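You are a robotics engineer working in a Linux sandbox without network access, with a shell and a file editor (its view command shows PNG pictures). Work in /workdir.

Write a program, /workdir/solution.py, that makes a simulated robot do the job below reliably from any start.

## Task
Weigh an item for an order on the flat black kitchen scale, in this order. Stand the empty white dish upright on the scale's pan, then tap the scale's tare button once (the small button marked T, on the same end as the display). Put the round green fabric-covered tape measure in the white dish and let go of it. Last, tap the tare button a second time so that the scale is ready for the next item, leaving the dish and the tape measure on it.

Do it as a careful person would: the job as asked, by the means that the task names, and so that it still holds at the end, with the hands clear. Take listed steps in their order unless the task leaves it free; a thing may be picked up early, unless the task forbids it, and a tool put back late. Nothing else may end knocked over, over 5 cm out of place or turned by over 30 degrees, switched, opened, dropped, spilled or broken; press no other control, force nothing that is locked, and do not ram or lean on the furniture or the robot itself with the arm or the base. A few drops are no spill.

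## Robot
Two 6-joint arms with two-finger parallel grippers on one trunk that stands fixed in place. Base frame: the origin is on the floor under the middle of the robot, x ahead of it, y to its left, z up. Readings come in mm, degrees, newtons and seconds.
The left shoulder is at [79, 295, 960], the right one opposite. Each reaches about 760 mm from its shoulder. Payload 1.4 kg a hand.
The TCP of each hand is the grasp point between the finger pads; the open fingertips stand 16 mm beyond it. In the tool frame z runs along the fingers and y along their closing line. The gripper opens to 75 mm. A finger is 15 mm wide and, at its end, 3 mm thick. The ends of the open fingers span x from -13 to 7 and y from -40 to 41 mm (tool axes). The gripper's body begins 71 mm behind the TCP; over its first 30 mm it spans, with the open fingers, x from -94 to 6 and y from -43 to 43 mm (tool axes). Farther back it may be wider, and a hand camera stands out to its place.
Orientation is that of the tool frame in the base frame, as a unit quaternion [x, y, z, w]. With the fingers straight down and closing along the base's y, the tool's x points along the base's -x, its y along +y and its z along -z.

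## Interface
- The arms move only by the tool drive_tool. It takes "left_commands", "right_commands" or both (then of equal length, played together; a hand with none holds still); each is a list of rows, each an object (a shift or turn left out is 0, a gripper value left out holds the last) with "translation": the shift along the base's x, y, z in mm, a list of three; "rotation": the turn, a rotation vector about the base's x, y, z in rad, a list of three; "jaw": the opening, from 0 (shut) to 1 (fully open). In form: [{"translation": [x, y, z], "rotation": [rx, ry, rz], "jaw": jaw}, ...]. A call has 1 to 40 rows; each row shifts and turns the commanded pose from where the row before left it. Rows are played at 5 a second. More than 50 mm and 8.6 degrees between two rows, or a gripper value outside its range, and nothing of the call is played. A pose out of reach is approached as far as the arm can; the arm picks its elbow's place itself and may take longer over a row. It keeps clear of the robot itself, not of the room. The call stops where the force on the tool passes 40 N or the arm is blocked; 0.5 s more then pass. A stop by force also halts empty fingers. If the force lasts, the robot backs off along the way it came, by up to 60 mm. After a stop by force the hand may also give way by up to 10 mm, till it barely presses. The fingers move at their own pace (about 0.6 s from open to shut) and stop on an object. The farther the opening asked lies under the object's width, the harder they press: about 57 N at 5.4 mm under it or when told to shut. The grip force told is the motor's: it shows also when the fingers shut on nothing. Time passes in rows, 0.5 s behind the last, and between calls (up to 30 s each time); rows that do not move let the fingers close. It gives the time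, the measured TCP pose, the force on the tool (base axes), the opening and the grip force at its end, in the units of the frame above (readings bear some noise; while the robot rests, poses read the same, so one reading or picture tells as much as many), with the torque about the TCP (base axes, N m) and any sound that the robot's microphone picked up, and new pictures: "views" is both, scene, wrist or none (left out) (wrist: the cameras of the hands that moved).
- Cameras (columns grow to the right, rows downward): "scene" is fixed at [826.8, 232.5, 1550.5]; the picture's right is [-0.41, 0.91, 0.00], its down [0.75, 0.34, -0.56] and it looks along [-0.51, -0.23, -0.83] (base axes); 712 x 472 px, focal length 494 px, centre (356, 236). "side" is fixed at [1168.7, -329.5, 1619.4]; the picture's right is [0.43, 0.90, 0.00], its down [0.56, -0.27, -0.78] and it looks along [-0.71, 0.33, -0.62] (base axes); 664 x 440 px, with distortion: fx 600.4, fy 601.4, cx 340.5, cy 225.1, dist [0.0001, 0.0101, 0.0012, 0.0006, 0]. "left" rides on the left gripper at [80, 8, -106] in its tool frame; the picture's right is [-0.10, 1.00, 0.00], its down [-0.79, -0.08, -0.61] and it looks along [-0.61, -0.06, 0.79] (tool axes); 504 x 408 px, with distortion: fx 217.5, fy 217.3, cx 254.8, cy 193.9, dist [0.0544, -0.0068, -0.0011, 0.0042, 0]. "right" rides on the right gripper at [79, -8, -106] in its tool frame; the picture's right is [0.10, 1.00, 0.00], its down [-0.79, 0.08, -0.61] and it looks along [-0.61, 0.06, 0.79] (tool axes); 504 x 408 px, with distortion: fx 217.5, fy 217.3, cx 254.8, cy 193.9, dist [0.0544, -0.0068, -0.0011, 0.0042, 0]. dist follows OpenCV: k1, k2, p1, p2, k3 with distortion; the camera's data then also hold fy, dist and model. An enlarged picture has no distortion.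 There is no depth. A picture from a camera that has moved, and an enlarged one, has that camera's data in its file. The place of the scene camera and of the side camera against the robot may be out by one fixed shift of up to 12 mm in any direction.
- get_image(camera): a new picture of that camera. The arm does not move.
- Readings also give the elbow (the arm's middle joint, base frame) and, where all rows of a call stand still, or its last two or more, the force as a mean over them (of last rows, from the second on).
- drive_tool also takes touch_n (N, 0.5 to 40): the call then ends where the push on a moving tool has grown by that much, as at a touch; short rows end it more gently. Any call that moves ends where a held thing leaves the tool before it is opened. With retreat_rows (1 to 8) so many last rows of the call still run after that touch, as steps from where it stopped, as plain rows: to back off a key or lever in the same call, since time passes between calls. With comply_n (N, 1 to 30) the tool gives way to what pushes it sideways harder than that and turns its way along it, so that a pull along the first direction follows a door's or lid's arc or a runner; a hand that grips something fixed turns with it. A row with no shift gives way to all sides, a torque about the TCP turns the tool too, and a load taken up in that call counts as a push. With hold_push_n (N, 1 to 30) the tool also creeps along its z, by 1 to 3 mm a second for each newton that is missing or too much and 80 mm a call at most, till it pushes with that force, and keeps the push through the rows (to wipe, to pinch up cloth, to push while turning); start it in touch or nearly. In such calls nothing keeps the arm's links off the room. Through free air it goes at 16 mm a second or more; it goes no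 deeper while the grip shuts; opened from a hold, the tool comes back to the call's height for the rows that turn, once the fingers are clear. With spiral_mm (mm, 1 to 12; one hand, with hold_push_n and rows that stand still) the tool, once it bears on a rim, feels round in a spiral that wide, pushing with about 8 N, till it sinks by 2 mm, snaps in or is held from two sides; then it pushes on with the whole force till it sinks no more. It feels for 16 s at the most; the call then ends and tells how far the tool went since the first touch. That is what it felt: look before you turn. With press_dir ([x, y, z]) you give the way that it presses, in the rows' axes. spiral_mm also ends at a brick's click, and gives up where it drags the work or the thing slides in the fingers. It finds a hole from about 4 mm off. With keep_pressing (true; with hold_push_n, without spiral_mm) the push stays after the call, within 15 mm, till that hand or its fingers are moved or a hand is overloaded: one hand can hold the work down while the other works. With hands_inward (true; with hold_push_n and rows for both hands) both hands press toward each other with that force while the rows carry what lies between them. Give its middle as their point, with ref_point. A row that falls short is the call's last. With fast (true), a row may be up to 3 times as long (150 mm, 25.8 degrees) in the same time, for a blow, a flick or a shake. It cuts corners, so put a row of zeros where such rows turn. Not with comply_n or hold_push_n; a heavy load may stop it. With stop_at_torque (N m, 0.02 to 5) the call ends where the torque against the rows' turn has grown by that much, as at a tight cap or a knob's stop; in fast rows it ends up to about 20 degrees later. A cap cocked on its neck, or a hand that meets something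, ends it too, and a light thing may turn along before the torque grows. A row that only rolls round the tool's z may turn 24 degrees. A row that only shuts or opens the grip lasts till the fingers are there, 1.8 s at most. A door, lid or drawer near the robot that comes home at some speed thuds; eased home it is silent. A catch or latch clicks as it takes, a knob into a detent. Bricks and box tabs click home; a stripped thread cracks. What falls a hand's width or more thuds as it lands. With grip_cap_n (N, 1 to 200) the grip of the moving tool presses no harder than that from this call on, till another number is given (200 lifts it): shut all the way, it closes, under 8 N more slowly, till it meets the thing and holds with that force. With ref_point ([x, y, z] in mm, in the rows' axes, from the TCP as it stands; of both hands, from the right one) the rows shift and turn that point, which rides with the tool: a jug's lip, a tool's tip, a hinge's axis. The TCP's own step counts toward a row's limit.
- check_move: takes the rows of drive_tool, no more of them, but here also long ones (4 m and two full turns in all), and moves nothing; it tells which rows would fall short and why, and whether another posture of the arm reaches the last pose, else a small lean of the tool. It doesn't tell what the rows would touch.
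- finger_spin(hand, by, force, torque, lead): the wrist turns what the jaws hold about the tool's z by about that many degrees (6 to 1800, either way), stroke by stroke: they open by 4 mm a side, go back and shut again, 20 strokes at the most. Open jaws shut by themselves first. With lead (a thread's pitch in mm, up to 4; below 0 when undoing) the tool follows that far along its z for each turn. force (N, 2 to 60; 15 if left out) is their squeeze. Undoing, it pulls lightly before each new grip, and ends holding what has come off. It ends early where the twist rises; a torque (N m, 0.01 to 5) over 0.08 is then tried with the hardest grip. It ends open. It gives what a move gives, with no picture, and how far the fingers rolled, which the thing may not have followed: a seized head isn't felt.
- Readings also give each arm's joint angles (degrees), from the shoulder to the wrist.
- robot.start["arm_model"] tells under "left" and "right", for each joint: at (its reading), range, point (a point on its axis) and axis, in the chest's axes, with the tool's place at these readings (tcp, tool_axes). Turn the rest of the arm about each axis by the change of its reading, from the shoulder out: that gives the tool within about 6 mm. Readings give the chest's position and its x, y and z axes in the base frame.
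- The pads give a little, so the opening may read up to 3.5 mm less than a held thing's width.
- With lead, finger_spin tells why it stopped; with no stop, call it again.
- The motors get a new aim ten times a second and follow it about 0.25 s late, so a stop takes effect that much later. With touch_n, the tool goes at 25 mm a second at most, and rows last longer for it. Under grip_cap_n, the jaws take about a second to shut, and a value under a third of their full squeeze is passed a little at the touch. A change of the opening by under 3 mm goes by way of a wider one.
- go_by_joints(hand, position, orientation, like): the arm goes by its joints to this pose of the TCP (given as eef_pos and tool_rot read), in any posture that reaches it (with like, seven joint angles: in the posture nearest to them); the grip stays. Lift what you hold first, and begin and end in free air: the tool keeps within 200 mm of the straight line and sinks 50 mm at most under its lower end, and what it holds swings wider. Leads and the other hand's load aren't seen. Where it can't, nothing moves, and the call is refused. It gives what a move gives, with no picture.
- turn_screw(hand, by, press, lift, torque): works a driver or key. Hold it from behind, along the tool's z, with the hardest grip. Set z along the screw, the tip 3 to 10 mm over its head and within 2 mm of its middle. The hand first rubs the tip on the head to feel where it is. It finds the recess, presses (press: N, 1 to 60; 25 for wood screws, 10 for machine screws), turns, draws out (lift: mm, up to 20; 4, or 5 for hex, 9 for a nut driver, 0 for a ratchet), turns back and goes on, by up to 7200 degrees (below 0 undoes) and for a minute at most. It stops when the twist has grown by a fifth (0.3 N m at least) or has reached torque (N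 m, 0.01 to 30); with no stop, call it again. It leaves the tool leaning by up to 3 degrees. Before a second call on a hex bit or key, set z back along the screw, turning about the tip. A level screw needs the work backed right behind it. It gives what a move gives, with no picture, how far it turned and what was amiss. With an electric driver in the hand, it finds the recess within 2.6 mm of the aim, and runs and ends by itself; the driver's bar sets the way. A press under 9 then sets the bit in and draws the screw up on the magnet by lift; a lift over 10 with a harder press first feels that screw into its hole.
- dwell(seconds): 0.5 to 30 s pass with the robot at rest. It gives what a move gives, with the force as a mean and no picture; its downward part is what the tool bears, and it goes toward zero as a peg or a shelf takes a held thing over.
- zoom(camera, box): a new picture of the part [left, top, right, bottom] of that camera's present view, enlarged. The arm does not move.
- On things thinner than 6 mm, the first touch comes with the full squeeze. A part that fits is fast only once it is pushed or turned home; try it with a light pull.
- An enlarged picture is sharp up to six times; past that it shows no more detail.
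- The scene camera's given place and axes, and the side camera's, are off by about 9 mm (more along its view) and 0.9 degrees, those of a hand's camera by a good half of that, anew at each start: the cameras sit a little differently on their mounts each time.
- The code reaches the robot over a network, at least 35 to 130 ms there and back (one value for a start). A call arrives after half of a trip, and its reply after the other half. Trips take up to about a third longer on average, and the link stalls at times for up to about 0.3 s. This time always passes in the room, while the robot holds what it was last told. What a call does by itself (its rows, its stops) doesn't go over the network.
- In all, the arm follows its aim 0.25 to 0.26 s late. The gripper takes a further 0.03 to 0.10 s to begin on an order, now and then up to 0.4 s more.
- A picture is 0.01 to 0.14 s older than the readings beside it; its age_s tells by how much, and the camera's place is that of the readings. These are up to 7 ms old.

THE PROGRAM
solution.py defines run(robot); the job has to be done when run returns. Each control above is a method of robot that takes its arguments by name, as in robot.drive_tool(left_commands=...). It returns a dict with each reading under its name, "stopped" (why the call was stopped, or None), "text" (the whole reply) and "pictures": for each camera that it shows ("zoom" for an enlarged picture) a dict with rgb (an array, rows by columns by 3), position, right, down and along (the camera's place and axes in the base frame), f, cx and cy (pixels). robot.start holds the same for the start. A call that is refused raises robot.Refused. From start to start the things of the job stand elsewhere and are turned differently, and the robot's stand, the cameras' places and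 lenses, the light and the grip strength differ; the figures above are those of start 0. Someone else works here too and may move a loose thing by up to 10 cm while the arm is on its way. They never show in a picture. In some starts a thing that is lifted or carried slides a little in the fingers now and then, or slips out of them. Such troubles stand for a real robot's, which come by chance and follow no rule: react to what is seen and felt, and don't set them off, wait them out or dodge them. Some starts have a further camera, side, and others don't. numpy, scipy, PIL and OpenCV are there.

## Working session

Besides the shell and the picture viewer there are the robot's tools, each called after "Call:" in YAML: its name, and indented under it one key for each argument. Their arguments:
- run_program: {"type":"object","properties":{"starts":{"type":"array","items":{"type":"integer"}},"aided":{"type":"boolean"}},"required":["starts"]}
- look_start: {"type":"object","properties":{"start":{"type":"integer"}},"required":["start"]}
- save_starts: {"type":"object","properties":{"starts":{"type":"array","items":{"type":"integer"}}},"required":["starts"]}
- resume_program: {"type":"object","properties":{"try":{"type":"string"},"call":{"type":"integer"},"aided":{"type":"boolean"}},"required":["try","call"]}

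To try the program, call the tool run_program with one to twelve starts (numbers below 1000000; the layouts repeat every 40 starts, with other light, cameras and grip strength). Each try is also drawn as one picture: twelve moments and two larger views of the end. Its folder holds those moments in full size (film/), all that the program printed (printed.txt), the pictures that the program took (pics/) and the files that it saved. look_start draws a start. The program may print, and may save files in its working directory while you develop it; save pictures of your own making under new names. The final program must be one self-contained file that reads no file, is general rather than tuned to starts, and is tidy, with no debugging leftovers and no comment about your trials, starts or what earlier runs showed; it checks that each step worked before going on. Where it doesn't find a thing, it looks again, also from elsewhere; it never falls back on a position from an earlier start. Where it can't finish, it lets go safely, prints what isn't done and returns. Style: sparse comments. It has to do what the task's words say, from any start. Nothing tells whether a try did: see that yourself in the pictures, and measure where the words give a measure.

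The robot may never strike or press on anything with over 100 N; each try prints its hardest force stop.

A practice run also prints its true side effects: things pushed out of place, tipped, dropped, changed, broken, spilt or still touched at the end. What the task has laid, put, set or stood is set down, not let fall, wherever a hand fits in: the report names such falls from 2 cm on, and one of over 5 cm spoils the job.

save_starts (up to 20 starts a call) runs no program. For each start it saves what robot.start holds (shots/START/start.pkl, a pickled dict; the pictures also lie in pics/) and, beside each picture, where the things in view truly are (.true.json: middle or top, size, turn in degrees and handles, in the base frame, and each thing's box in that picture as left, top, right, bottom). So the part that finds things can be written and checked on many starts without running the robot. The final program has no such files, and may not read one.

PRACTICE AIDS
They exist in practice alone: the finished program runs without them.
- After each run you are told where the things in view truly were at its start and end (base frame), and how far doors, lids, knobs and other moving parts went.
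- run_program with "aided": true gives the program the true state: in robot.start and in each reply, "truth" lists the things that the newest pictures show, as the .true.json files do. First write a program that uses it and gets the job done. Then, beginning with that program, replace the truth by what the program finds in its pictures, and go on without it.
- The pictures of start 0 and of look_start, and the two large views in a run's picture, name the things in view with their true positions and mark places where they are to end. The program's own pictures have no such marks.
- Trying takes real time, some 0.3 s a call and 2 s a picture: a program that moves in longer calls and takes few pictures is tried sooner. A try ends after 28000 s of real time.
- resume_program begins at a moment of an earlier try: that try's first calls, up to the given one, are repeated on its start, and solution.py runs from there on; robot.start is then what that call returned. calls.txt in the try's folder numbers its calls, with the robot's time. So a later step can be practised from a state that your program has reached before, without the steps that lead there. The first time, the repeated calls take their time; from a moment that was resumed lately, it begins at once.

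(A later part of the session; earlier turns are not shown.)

View /workdir/tmp/sc0.png

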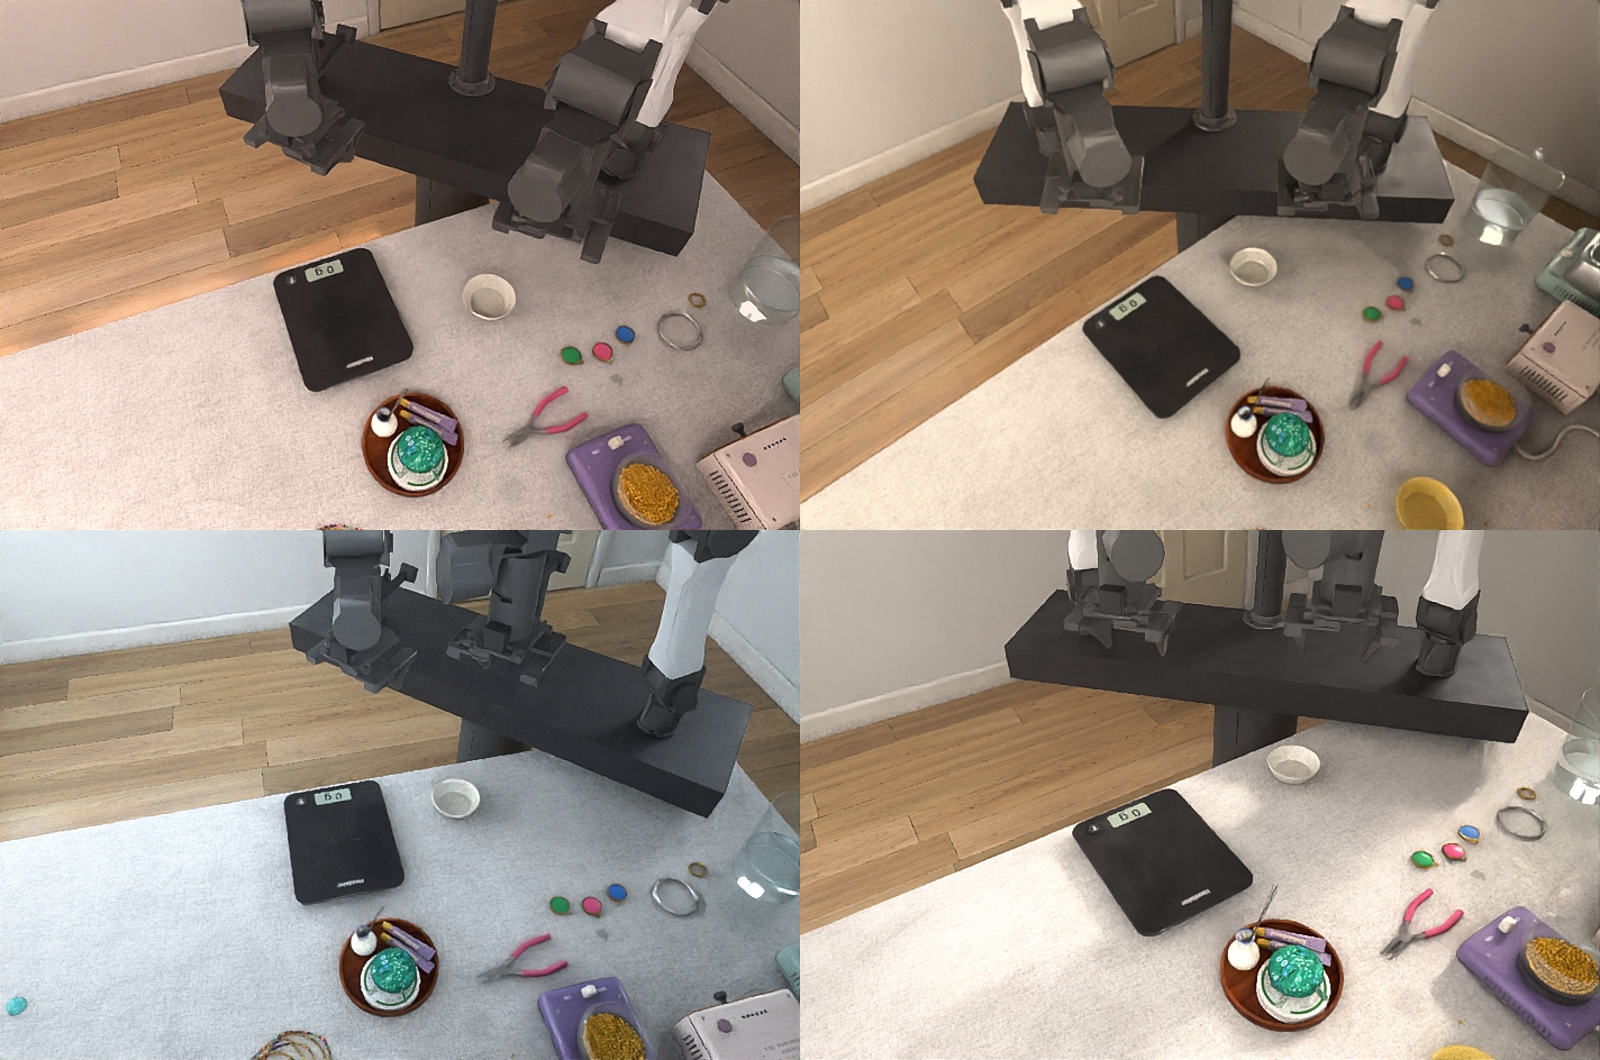

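View /workdir/tmp/sc1.png

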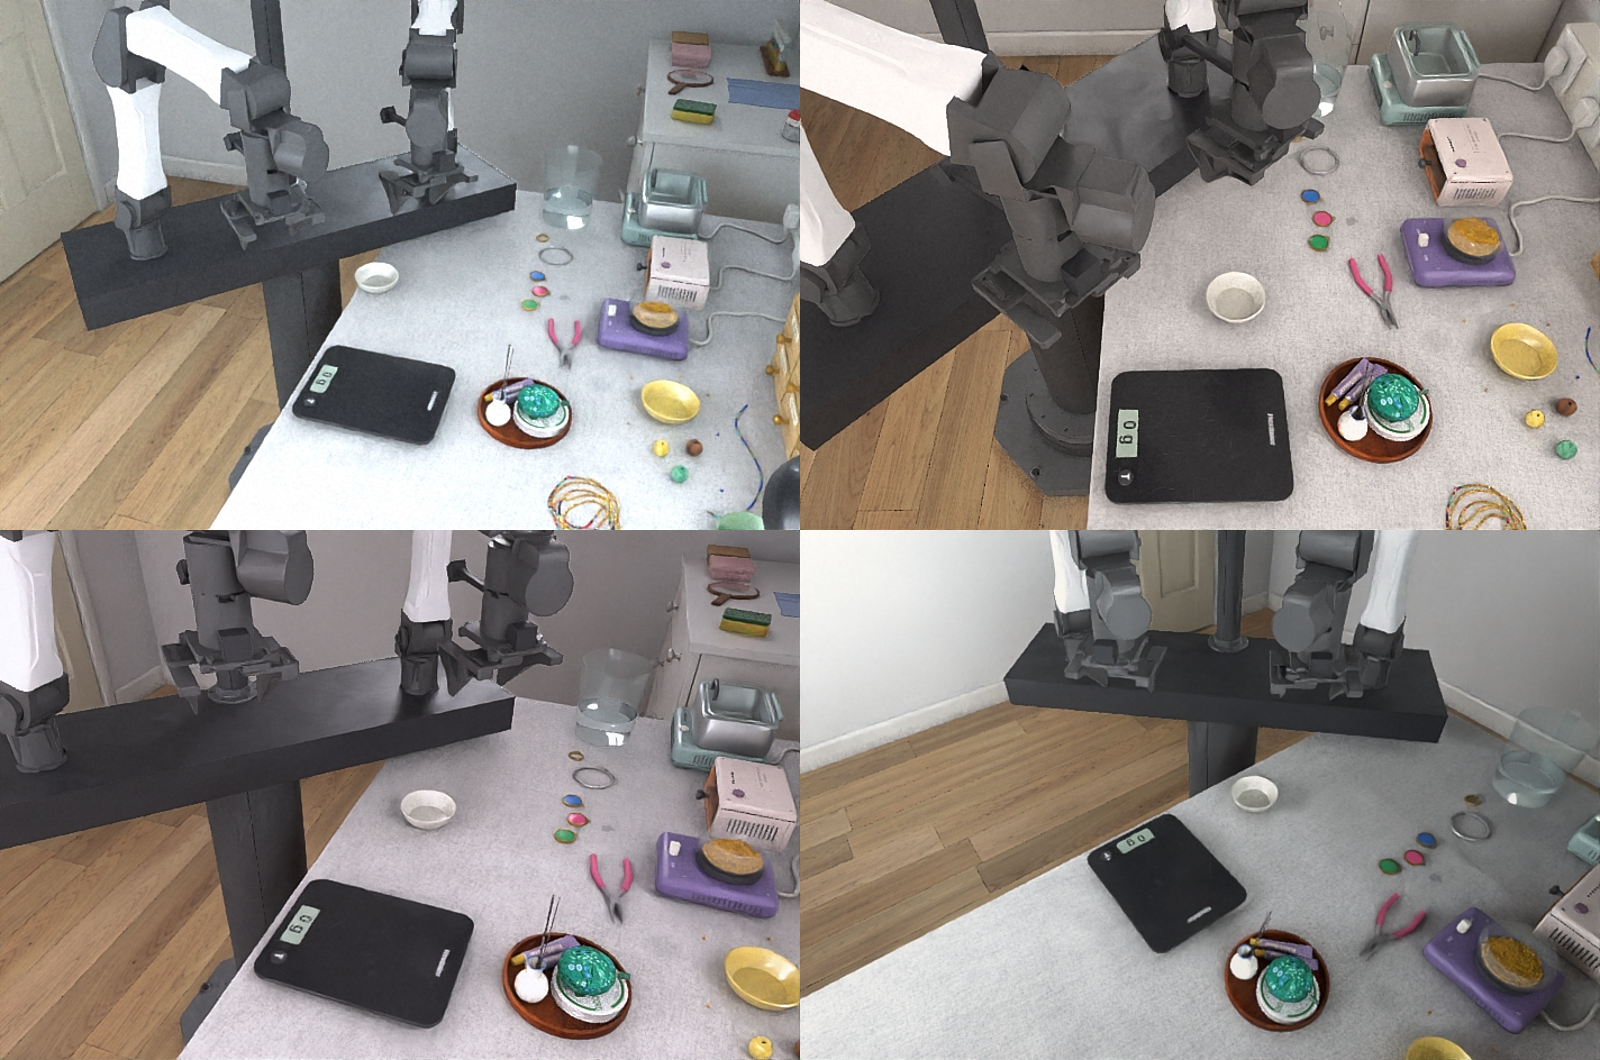

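View /workdir/tmp/sc2.png

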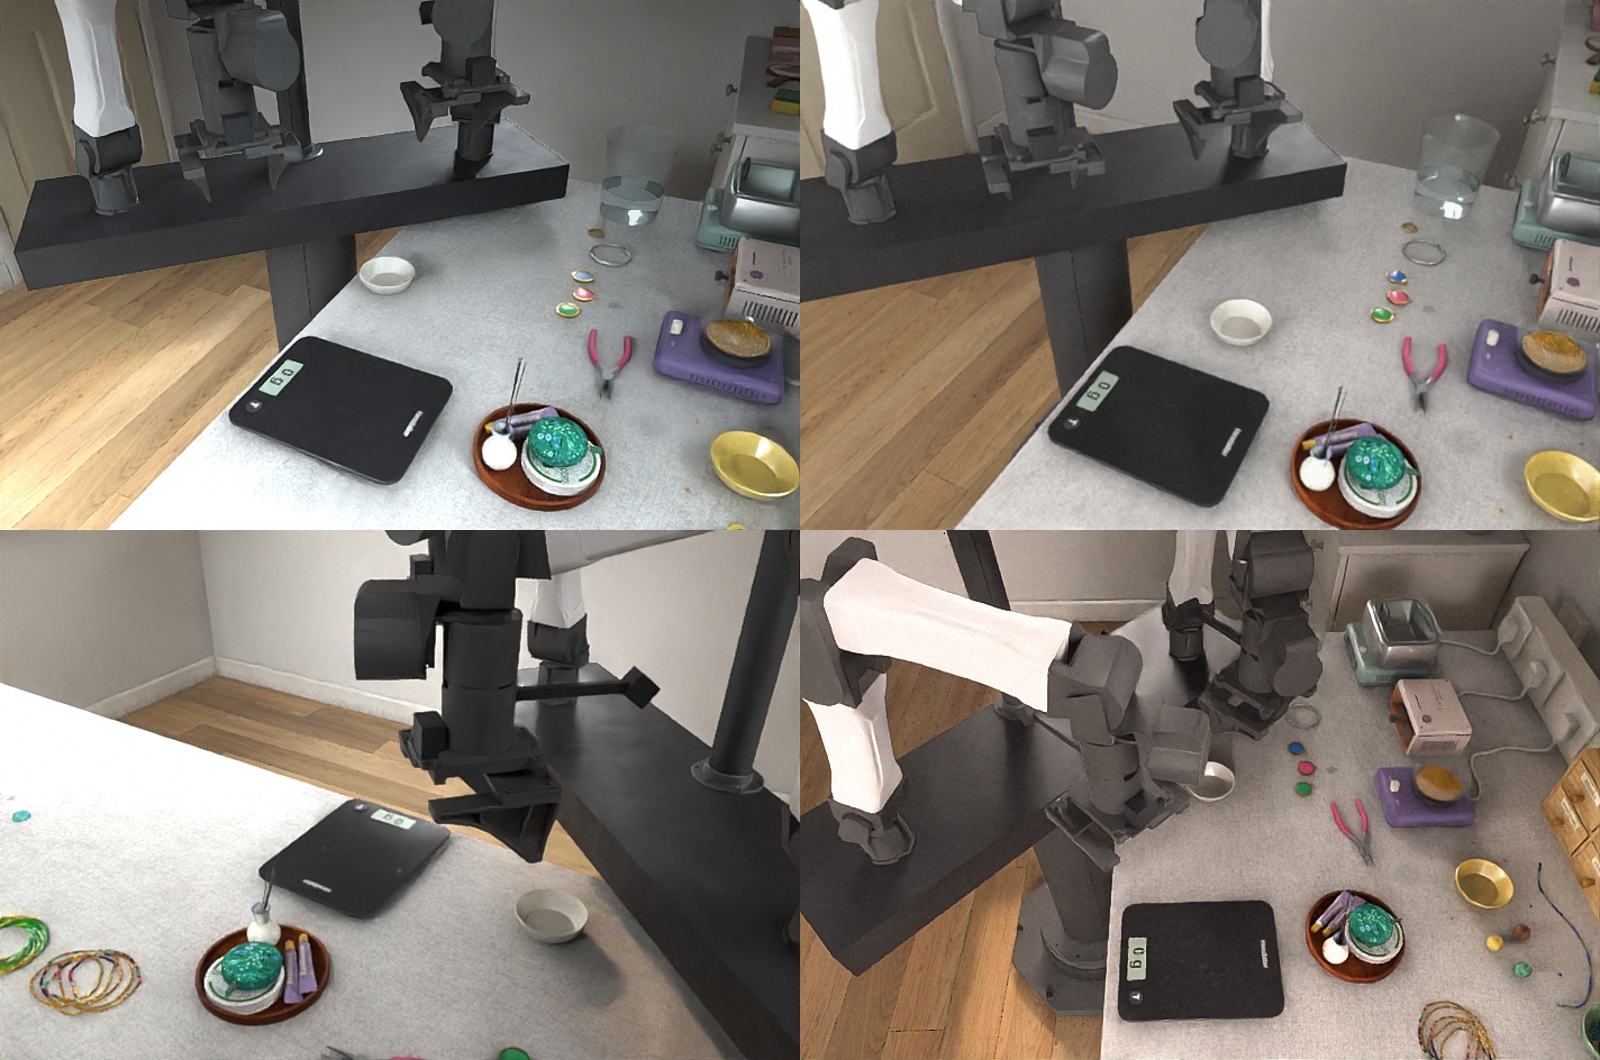

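View /workdir/tmp/sc3.png

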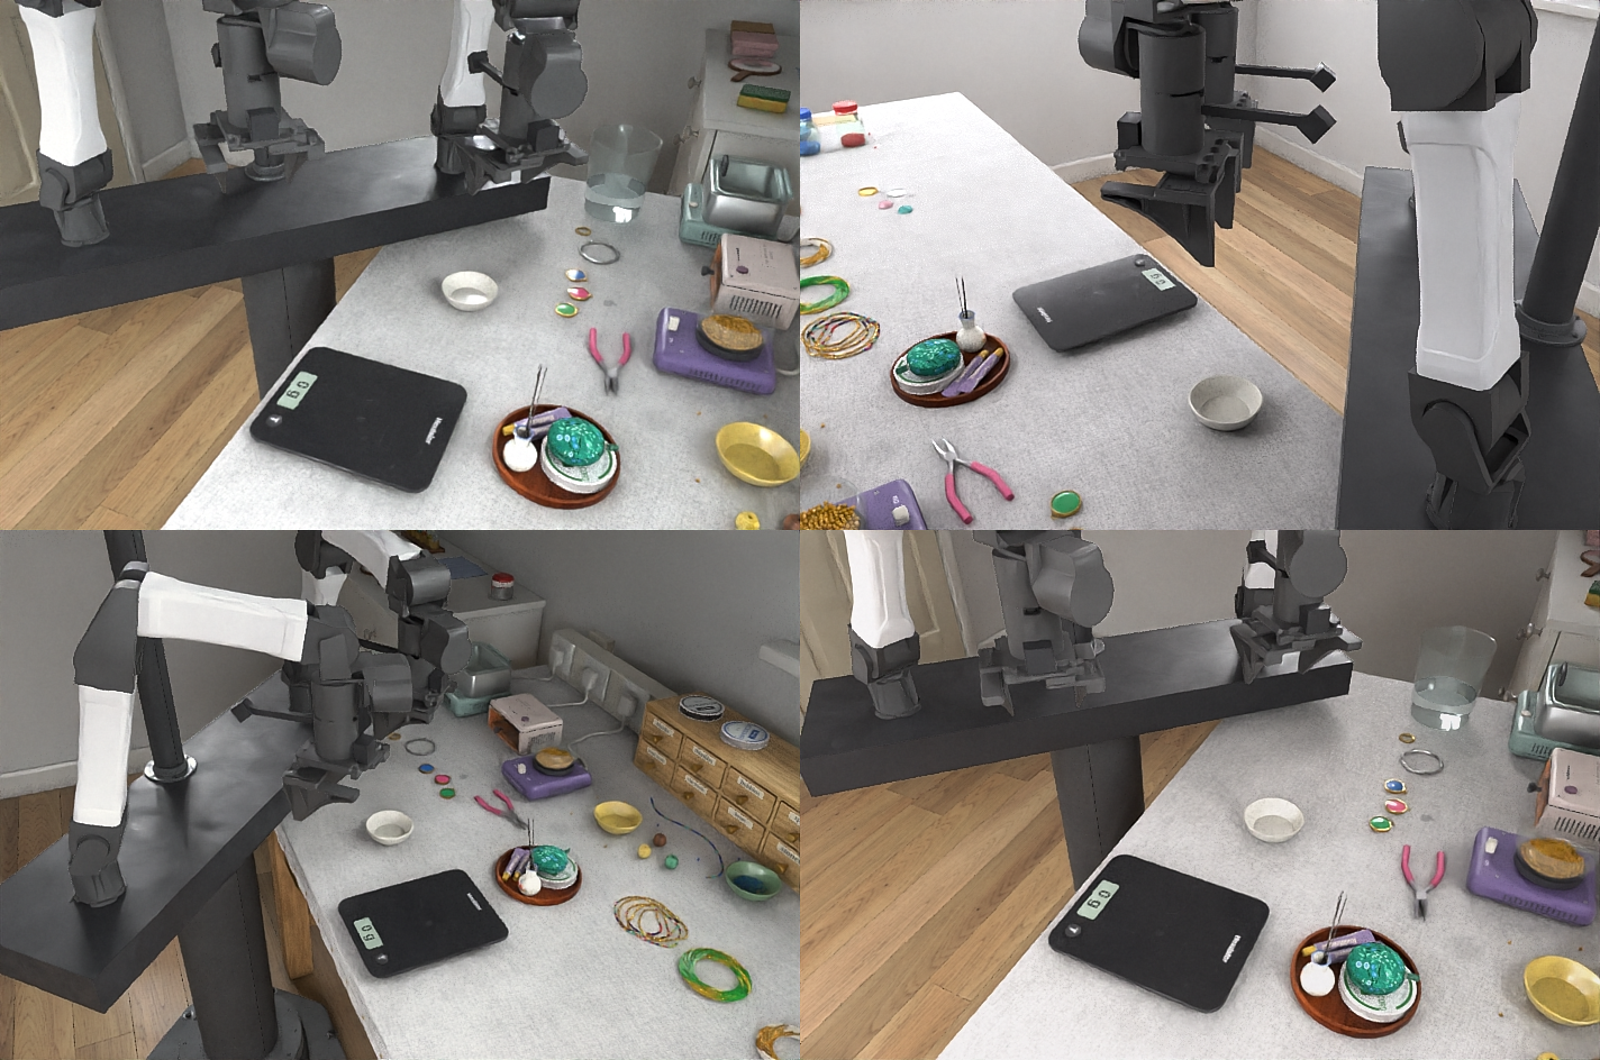

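```bash
cd /workdir && cat > solution.py <<'E'
import numpy as np, pickle
def proj(p,X):
    d=np.array(X,float)-p['position']
    z=d@p['along']
    return np.array([p['cx']+p['f']*(d@p['right'])/z,p['cy']+p['f']*(d@p['down'])/z]),z
def run(robot):
    s=robot.start
    T={t['name']:t for t in s['truth']} if isinstance(s['truth'],list) else None
    print(type(s['truth']))
    if T is None: print(s['truth']); T={t['name']:t for t in s['truth']['things']}
    out=[]
    for cam in ['scene','side']:
        p=s['pictures'][cam]
        for X,r in [(T['glazed bead dish']['centre'],65),(T['fabric covered tape measure']['centre'],110),(T['kitchen scale pan']['top'],170),(np.array(s['left_eef_pos'])+[0,0,50],130)]:
            uv,z=proj(p,X); h=r*p['f']/z
            try:
                o=robot.zoom(camera=cam,box=[float(uv[0]-h),float(uv[1]-h),float(uv[0]+h),float(uv[1]+h)])
                print(o['text'],{k:(v if k!='rgb' else v.shape) for k,v in o['pictures']['zoom'].items()}, list(o))
                out.append(o)
            except robot.Refused as e: print('refused',e)
    o=robot.drive_tool(left_commands=[{'jaw':0}],right_commands=[{'jaw':0}],views='wrist'); print(o['text'],list(o)); out.append(o)
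    o=robot.zoom(camera='left',box=[0,0,504,408]); print(o['text'],{k:(v if k!='rgb' else v.shape) for k,v in o['pictures']['zoom'].items()});out.append(o)
    o=robot.zoom(camera='left',box=[170,120,330,280]); print(o['text'],{k:(v if k!='rgb' else v.shape) for k,v in o['pictures']['zoom'].items()});out.append(o)
    o=robot.check_move(left_commands=[{'translation':[350,0,-200]}]); print(o)
    pickle.dump(out,open('out.pkl','wb'))
E
```

```text
(no output)
```

Call:
run_program:
  starts: [13]
  aided: true

```text
start 13: the program ran to its end; ended at 3 s after 12 calls; force stops 0; side effects: none; picture: runs/002_start13/film.png
truly, at the start (base frame, mm): glazed bead dish middle [294.0, 120.0, 772.0], turned -131.0 degrees; kitchen scale pan top [515.0, -51.0, 778.0], turned -45.0 degrees; kitchen scale tare button middle [480.0, -163.0, 779.0], slid to -0.0 (shut 0.0, open 2.0); fabric covered tape measure middle [649.0, 132.0, 790.0], turned -105.0 degrees; kitchen scale middle [502.0, -64.0, 769.0], turned -45.0 degrees; resin pendant middle [422.0, 289.0, 763.0], turned -15.0 degrees; resin pendant middle [398.0, 331.0, 763.0], turned -40.0 degrees; resin pendant middle [357.0, 355.0, 763.0], turned -65.0 degrees; round nose pliers handle middle [521.0, 268.0, 764.0], turned to -0.0 degrees (shut 0.0, open 13.0); round nose pliers middle [546.0, 280.0, 764.0], turned -37.0 degrees; tool drawer middle [331.0, 218.0, 641.0], slid to 0.0 (shut 0.0, open 320.0); small glue tube middle [594.0, 122.0, 771.0], turned -4.0 degrees; long beading needle middle [629.0, 82.0, 827.0], turned -107.0 degrees; glue tube cap middle [592.0, 84.0, 770.0], turned -4.0 degrees; long beading needle middle [631.0, 83.0, 827.0], turned -108.0 degrees; silver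 bangle middle [311.0, 431.0, 763.0], turned -45.0 degrees
truly, at the end (base frame, mm): glazed bead dish middle [294.0, 120.0, 772.0], turned -131.0 degrees; kitchen scale pan top [515.0, -51.0, 778.0], turned -45.0 degrees; kitchen scale tare button middle [480.0, -163.0, 779.0], slid to -0.0 (shut 0.0, open 2.0); fabric covered tape measure middle [649.0, 132.0, 790.0], turned -105.0 degrees; kitchen scale middle [502.0, -64.0, 769.0], turned -45.0 degrees; resin pendant middle [422.0, 289.0, 763.0], turned -15.0 degrees; resin pendant middle [398.0, 331.0, 763.0], turned -40.0 degrees; resin pendant middle [357.0, 355.0, 763.0], turned -65.0 degrees; round nose pliers handle middle [521.0, 268.0, 764.0], turned to -0.0 degrees (shut 0.0, open 13.0); round nose pliers middle [546.0, 280.0, 764.0], turned -37.0 degrees; tool drawer middle [331.0, 218.0, 641.0], slid to 0.0 (shut 0.0, open 320.0); small glue tube middle [594.0, 122.0, 771.0], turned -4.0 degrees; long beading needle middle [627.0, 82.0, 826.0], turned -108.0 degrees; long beading needle middle [629.0, 82.0, 827.0], turned -107.0 degrees; glue tube cap middle [592.0, 84.0, 770.0], turned -4.0 degrees; long beading needle middle [631.0, 83.0, 827.0], turned -108.0 degrees
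truly, parts that move: kitchen scale tare button slides from 0 (shut) to 2 (open) mm: -0 at the start, -0 to -0 on the way, -0 at the end; round nose pliers handle turns from 0 (shut) to 13 (open) degrees: -0 at the start, -0 to -0 on the way, -0 at the end; tool drawer slides from 0 (shut) to 320 (open) mm: 0 at the start, 0 to 0 on the way, 0 at the end
ees; no clear posture reaches the last pose from here)', 'truth': [{'name': 'glazed bead dish', 'centre': [294.0, 120.0, 772.0], 'size': [84.0, 84.0, 25.0], 'yaw': -131.0, 'tilt': 0, 'foot_top_z': [760.0, 785.0]}, {'name': 'kitchen scale pan', 'top': [515.0, -51.0, 778.0], 'size': [146.0, 140.0], 'yaw': -45.0}, {'name': 'kitchen scale tare button', 'centre': [480.0, -163.0, 779.0], 'handles': [[480.0, -163.0, 781.0]], 'moves': 'slides', 'axis': [0.0, 0.0, -1.0], 'now': -0.0, 'shut_open': [0.0, 2.0]}, {'name': 'fabric covered tape measure', 'centre': [649.0, 132.0, 790.0], 'size': [60.0, 60.0, 24.0], 'yaw': -105.0, 'tilt': 0, 'foot_top_z': [778.0, 801.0]}, {'name': 'kitchen scale', 'centre': [502.0, -64.0, 769.0], 'size': [170.0, 220.0, 18.0], 'yaw': -45.0, 'tilt': 0, 'foot_top_z': [760.0, 778.0]}, {'name': 'resin pendant', 'centre': [422.0, 289.0, 763.0], 'size': [30.0, 36.0, 6.0], 'yaw': -15.0, 'tilt': 0, 'foot_top_z': [760.0, 766.0]}, {'name': 'resin pendant', 'centre': [398.0, 331.0, 763.0], 'size': [30.0, 36.0, 6.0], 'yaw': -40.0, 'tilt': 0, 'foot_top_z': [760.0, 766.0]}, {'name': 'resin pendant', 'centre': [357.0, 355.0, 763.0], 'size': [30.0, 36.0, 6.0], 'yaw': -65.0, 'tilt': 0, 'foot_top_z': [760.0, 766.0]}, {'name': 'round nose pliers handle', 'centre': [521.0, 268.0, 764.0], 'moves': 'turns', 'axis': [0.0, 0.0, -1.0], 'pivot': [561.0, 257.0, 764.0], 'now': -0.0, 'shut_open': [0.0, 13.0]}, {'name': 'round nose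 pliers', 'centre': [546.0, 280.0, 764.0], 'size': [129.0, 40.0, 12.0], 'yaw': -37.0, 'tilt': 0, 'foot_top_z': [759.0, 770.0]}, {'name': 'tool drawer', 'centre': [331.0, 218.0, 641.0], 'handles': [[191.0, 78.0, 652.0]], 'moves': 'slides', 'axis': [-0.71, -0.71, 0.0], 'now': 0.0, 'shut_open': [0.0, 320.0]}, {'name': 'small glue tube', 'centre': [594.0, 122.0, 771.0], 'size': [19.0, 13.0, 83.0], 'yaw': -4.0, 'tilt': 91, 'foot_top_z': [763.0, 779.0]}, {'name': 'long beading needle', 'centre': [627.0, 82.0, 826.0], 'size': [1.0, 1.0, 127.0], 'yaw': -108.0, 'tilt': 19, 'foot_top_z': [766.0, 886.0]}, {'name': 'long beading needle', 'centre': [629.0, 82.0, 827.0], 'size': [1.0, 1.0, 127.0], 'yaw': -107.0, 'tilt': 17, 'foot_top_z': [766.0, 888.0]}, {'name': 'glue tube cap', 'centre': [592.0, 84.0, 770.0], 'size': [11.0, 11.0, 14.0], 'yaw': -4.0, 'tilt': 91, 'foot_top_z': [764.0, 775.0]}, {'name': 'long beading needle', 'centre': [631.0, 83.0, 827.0], 'size': [1.0, 1.0, 127.0], 'yaw': -108.0, 'tilt': 17, 'foot_top_z': [766.0, 888.0]}], 'pictures': {}}
```

```bash
cd /workdir && ls runs/002_start13 runs/002_start13/pics; cut -c1-900 runs/002_start13/printed.txt | grep -v "^{'stop" | tail -42; tail -1 runs/002_start13/printed.txt | cut -c1-500; cat runs/002_start13/calls.txt
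cat > tmp/mont.py <<'E'
import sys,numpy as np
from PIL import Image,ImageDraw
out,cols,w=sys.argv[1],int(sys.argv[2]),int(sys.argv[3]); fs=sys.argv[4:]
ims=[Image.open(f).convert('RGB') for f in fs]
ims=[i.resize((w,int(i.height*w/i.width)),Image.LANCZOS) for i in ims]
h=max(i.height for i in ims); rows=-(-len(ims)//cols)
M=Image.new('RGB',(cols*w,rows*h))
for k,i in enumerate(ims):
    ImageDraw.Draw(i).text((3,3),'/'.join(fs[k].split('/')[-3::2]),fill=(255,255,0))
    M.paste(i,(k%cols*w,k//cols*h))
M.save(out)
E
python3 tmp/mont.py tmp/a.png 4 480 runs/002_start13/pics/*zoom*.png
```

```text
runs/002_start13:
calls.txt
film
film.png
out.pkl
pics
printed.txt
solution.py

runs/002_start13/pics:
000_left.json
000_left.png
000_right.json
000_right.png
000_scene.json
000_scene.png
000_side.json
000_side.png
001_zoom.json
001_zoom.png
002_zoom.json
002_zoom.png
003_zoom.json
003_zoom.png
004_zoom.json
004_zoom.png
005_zoom.json
005_zoom.png
006_zoom.json
006_zoom.png
007_zoom.json
007_zoom.png
008_zoom.json
008_zoom.png
009_left.json
009_left.png
009_right.json
009_right.png
010_zoom.json
010_zoom.png
011_zoom.json
011_zoom.png
<class 'list'>
4.60 times; it has an f, cx and cy of its own {'position': array([ 183.6,  736.3, 1331.9]), 'right': array([-0.9737, -0.228 ,  0.    ]), 'down': array([-0.113 ,  0.4825, -0.8686]), 'along': array([ 0.198 , -0.8457, -0.4956]), 'f': 2980.0, 'cx': 236.0, 'cy': -404.9, 'age_s': 0.086, 'rgb': (472, 712, 3)} ['stopped', 'text', '4.60 times; it has an f, cx and cy of its own', 'truth', 'pictures']
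2.89 times; it has an f, cx and cy of its own {'position': array([ 183.6,  736.3, 1331.9]), 'right': array([-0.9737, -0.228 ,  0.    ]), 'down': array([-0.113 ,  0.4825, -0.8686]), 'along': array([ 0.198 , -0.8457, -0.4956]), 'f': 1870.7, 'cx': 1027.1, 'cy': -35.5, 'age_s': 0.106, 'rgb': (472, 712, 3)} ['stopped', 'text', '2.89 times; it has an f, cx and cy of its own', 'truth', 'pictures']
2.15 times; it has an f, cx and cy of its own {'position': array([ 183.6,  736.3, 1331.9]), 'right': array([-0.9737, -0.228 ,  0.    ]), 'down': array([-0.113 ,  0.4825, -0.8686]), 'along': array([ 0.198 , -0.8457, -0.4956]), 'f': 1396.2, 'cx': 554.7, 'cy': 147.5, 'age_s': 0.115, 'rgb': (472, 712, 3)} ['stopped', 'text', '2.15 times; it has an f, cx and cy of its own', 'truth', 'pictures']
1.88 times; it has an f, cx and cy of its own {'position': array([ 183.6,  736.3, 1331.9]), 'right': array([-0.9737, -0.228 ,  0.    ]), 'down': array([-0.113 ,  0.4825, -0.8686]), 'along': array([ 0.198 , -0.8457, -0.4956]), 'f': 1220.3, 'cx': 322.5, 'cy': 342.3, 'age_s': 0.091, 'rgb': (472, 712, 3)} ['stopped', 'text', '1.88 times; it has an f, cx and cy of its own', 'truth', 'pictures']
7.55 times; it has an f, cx and cy of its own {'position': array([1023. , -287.5, 1813. ]), 'right': array([0.4473, 0.8944, 0.    ]), 'down': array([ 0.69  , -0.345 , -0.6363]), 'along': array([-0.5691,  0.2846, -0.7714]), 'f': 4530.5, 'cx': 201.7, 'cy': 156.5, 'age_s': 0.105, 'rgb': (441, 664, 3)} ['stopped', 'text', '7.55 times; it has an f, cx and cy of its own', 'truth', 'pictures']
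3.75 times; it has an f, cx and cy of its own {'position': array([1023. , -287.5, 1813. ]), 'right': array([0.4473, 0.8944, 0.    ]), 'down': array([ 0.69  , -0.345 , -0.6363]), 'along': array([-0.5691,  0.2846, -0.7714]), 'f': 2252.6, 'cx': -85.2, 'cy': -276.9, 'age_s': 0.091, 'rgb': (441, 664, 3)} ['stopped', 'text', '3.75 times; it has an f, cx and cy of its own', 'truth', 'pictures']
2.50 times; it has an f, cx and cy of its own {'position': array([1023. , -287.5, 1813. ]), 'right': array([0.4473, 0.8944, 0.    ]), 'down': array([ 0.69  , -0.345 , -0.6363]), 'along': array([-0.5691,  0.2846, -0.7714]), 'f': 1501.7, 'cx': 352.2, 'cy': -73.4, 'age_s': 0.11, 'rgb': (441, 664, 3)} ['stopped', 'text', '2.50 times; it has an f, cx and cy of its own', 'truth', 'pictures']
3.16 times; it has an f, cx and cy of its own {'position': array([1023. , -287.5, 1813. ]), 'right': array([0.4473, 0.8944, 0.    ]), 'down': array([ 0.69  , -0.345 , -0.6363]), 'along': array([-0.5691,  0.2846, -0.7714]), 'f': 1895.0, 'cx': 234.9, 'cy': 483.3, 'age_s': 0.087, 'rgb': (441, 664, 3)} ['stopped', 'text', '3.16 times; it has an f, cx and cy of its own', 'truth', 'pictures']
clock: 2.3
left_eef_pos: [305.5, 135.5, 999.7]
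left_tool_rot: [0.001, 1.0, 0.002, 0.003]
left_ft_force: [-0.4, 0.7, -0.6]
left_mean force: [0.12, -0.06, 0.17]
left_moment: [0.05, -0.02, 0.0]
left_width: 0.0
left_grasp_force: 37.0
left_joint angles: [29.8, 13.4, 0.0, 85.0, 81.4, 90.3, 29.7]
left_elbow: [131.1, 260.0, 1216.7]
right_eef_pos: [319.3, -93.7, 976.2]
right_tool_rot: [-0.002, 1.0, 0.003, -0.001]
right_ft_force: [-0.3, -0.3, 0.5]
right_mean force: [-0.11, 0.02, 0.05]
right_moment: [-0.01, 0.03, -0.02]
right_width: 0.0
right_grasp_force: 41.6
right_joint angles: [34.1, 21.0, 0.0, 80.5, 78.4, 89.6, 33.9]
right_elbow: [154.9, -236.0, 1206.0]
left joints allow a turn about the tool's z of: [150.0, -90.0]
right joints allow a turn about the tool's z of: [80.0, -160.0]
chest position: [0.1, 0.1, 960.0]
chest axes: [[1.0, 0.0, 0.0], [0.0, 1.0, 0.0], [0.0, 0.0, 1.0]] ['stopped', 'text', 'clock', 'left_eef_pos', 'left_tool_rot', 'left_ft_force', 'left_mean force', 'left_moment', 'left_width', 'left_grasp_force', 'left_joint angles', 'left_elbow', 'right_eef_pos', 'right_tool_rot', 'right_ft_force', 'right_mean force', 'right_moment', 'right_width', 'right_grasp_force', 'right_joint angles', 'right_elbow', "left joints allow a turn about the tool's z of", "right joints allow a turn about the tool's z of", 'chest position', 'chest axes', 'truth', 'pictures']
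1.04 times; it has an f, cx and cy of its own {'position': array([ 225.3,  142.9, 1106. ]), 'right': array([0.1   , 0.995 , 0.0052]), 'down': array([ 0.7833, -0.0819,  0.6163]), 'along': array([ 0.6136, -0.0575, -0.7876]), 'f': 226.1, 'cx': 257.4, 'cy': 194.0, 'age_s': 0.107, 'rgb': (408, 504, 3)}
2.57 times; it has an f, cx and cy of its own {'position': array([ 225.3,  142.9, 1106. ]), 'right': array([0.1   , 0.995 , 0.0052]), 'down': array([ 0.7833, -0.0819,  0.6163]), 'along': array([ 0.6136, -0.0575, -0.7876]), 'f': 558.5, 'cx': 265.0, 'cy': 188.4, 'age_s': 0.093, 'rgb': (408, 504, 3)}
{'stopped': None, 'text': 'left hand would fall short: row 1 (row 1: joint 4 at its end (1 is at the shoulder); short by 180.0 mm and 0.0 degrees; no clear posture reaches the last pose from here)', 'left hand would fall short': 'row 1 (row 1: joint 4 at its end (1 is at the shoulder); short by 180.0 mm and 0.0 degrees; no clear posture reaches the last pose from here)', 'truth': [{'name': 'glazed bead dish', 'centre': [294.0, 120.0, 772.0], 'size': [84.0, 84.0, 25.0], 'yaw': -131.0, 'tilt': 0, 
1 0.1 s zoom
2 0.2 s zoom
3 0.3 s zoom
4 0.5 s zoom
5 0.6 s zoom
6 0.7 s zoom
7 0.8 s zoom
8 0.9 s zoom
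9 2.3 s drive_tool
10 2.5 s zoom
11 2.6 s zoom
12 2.7 s check_move
```

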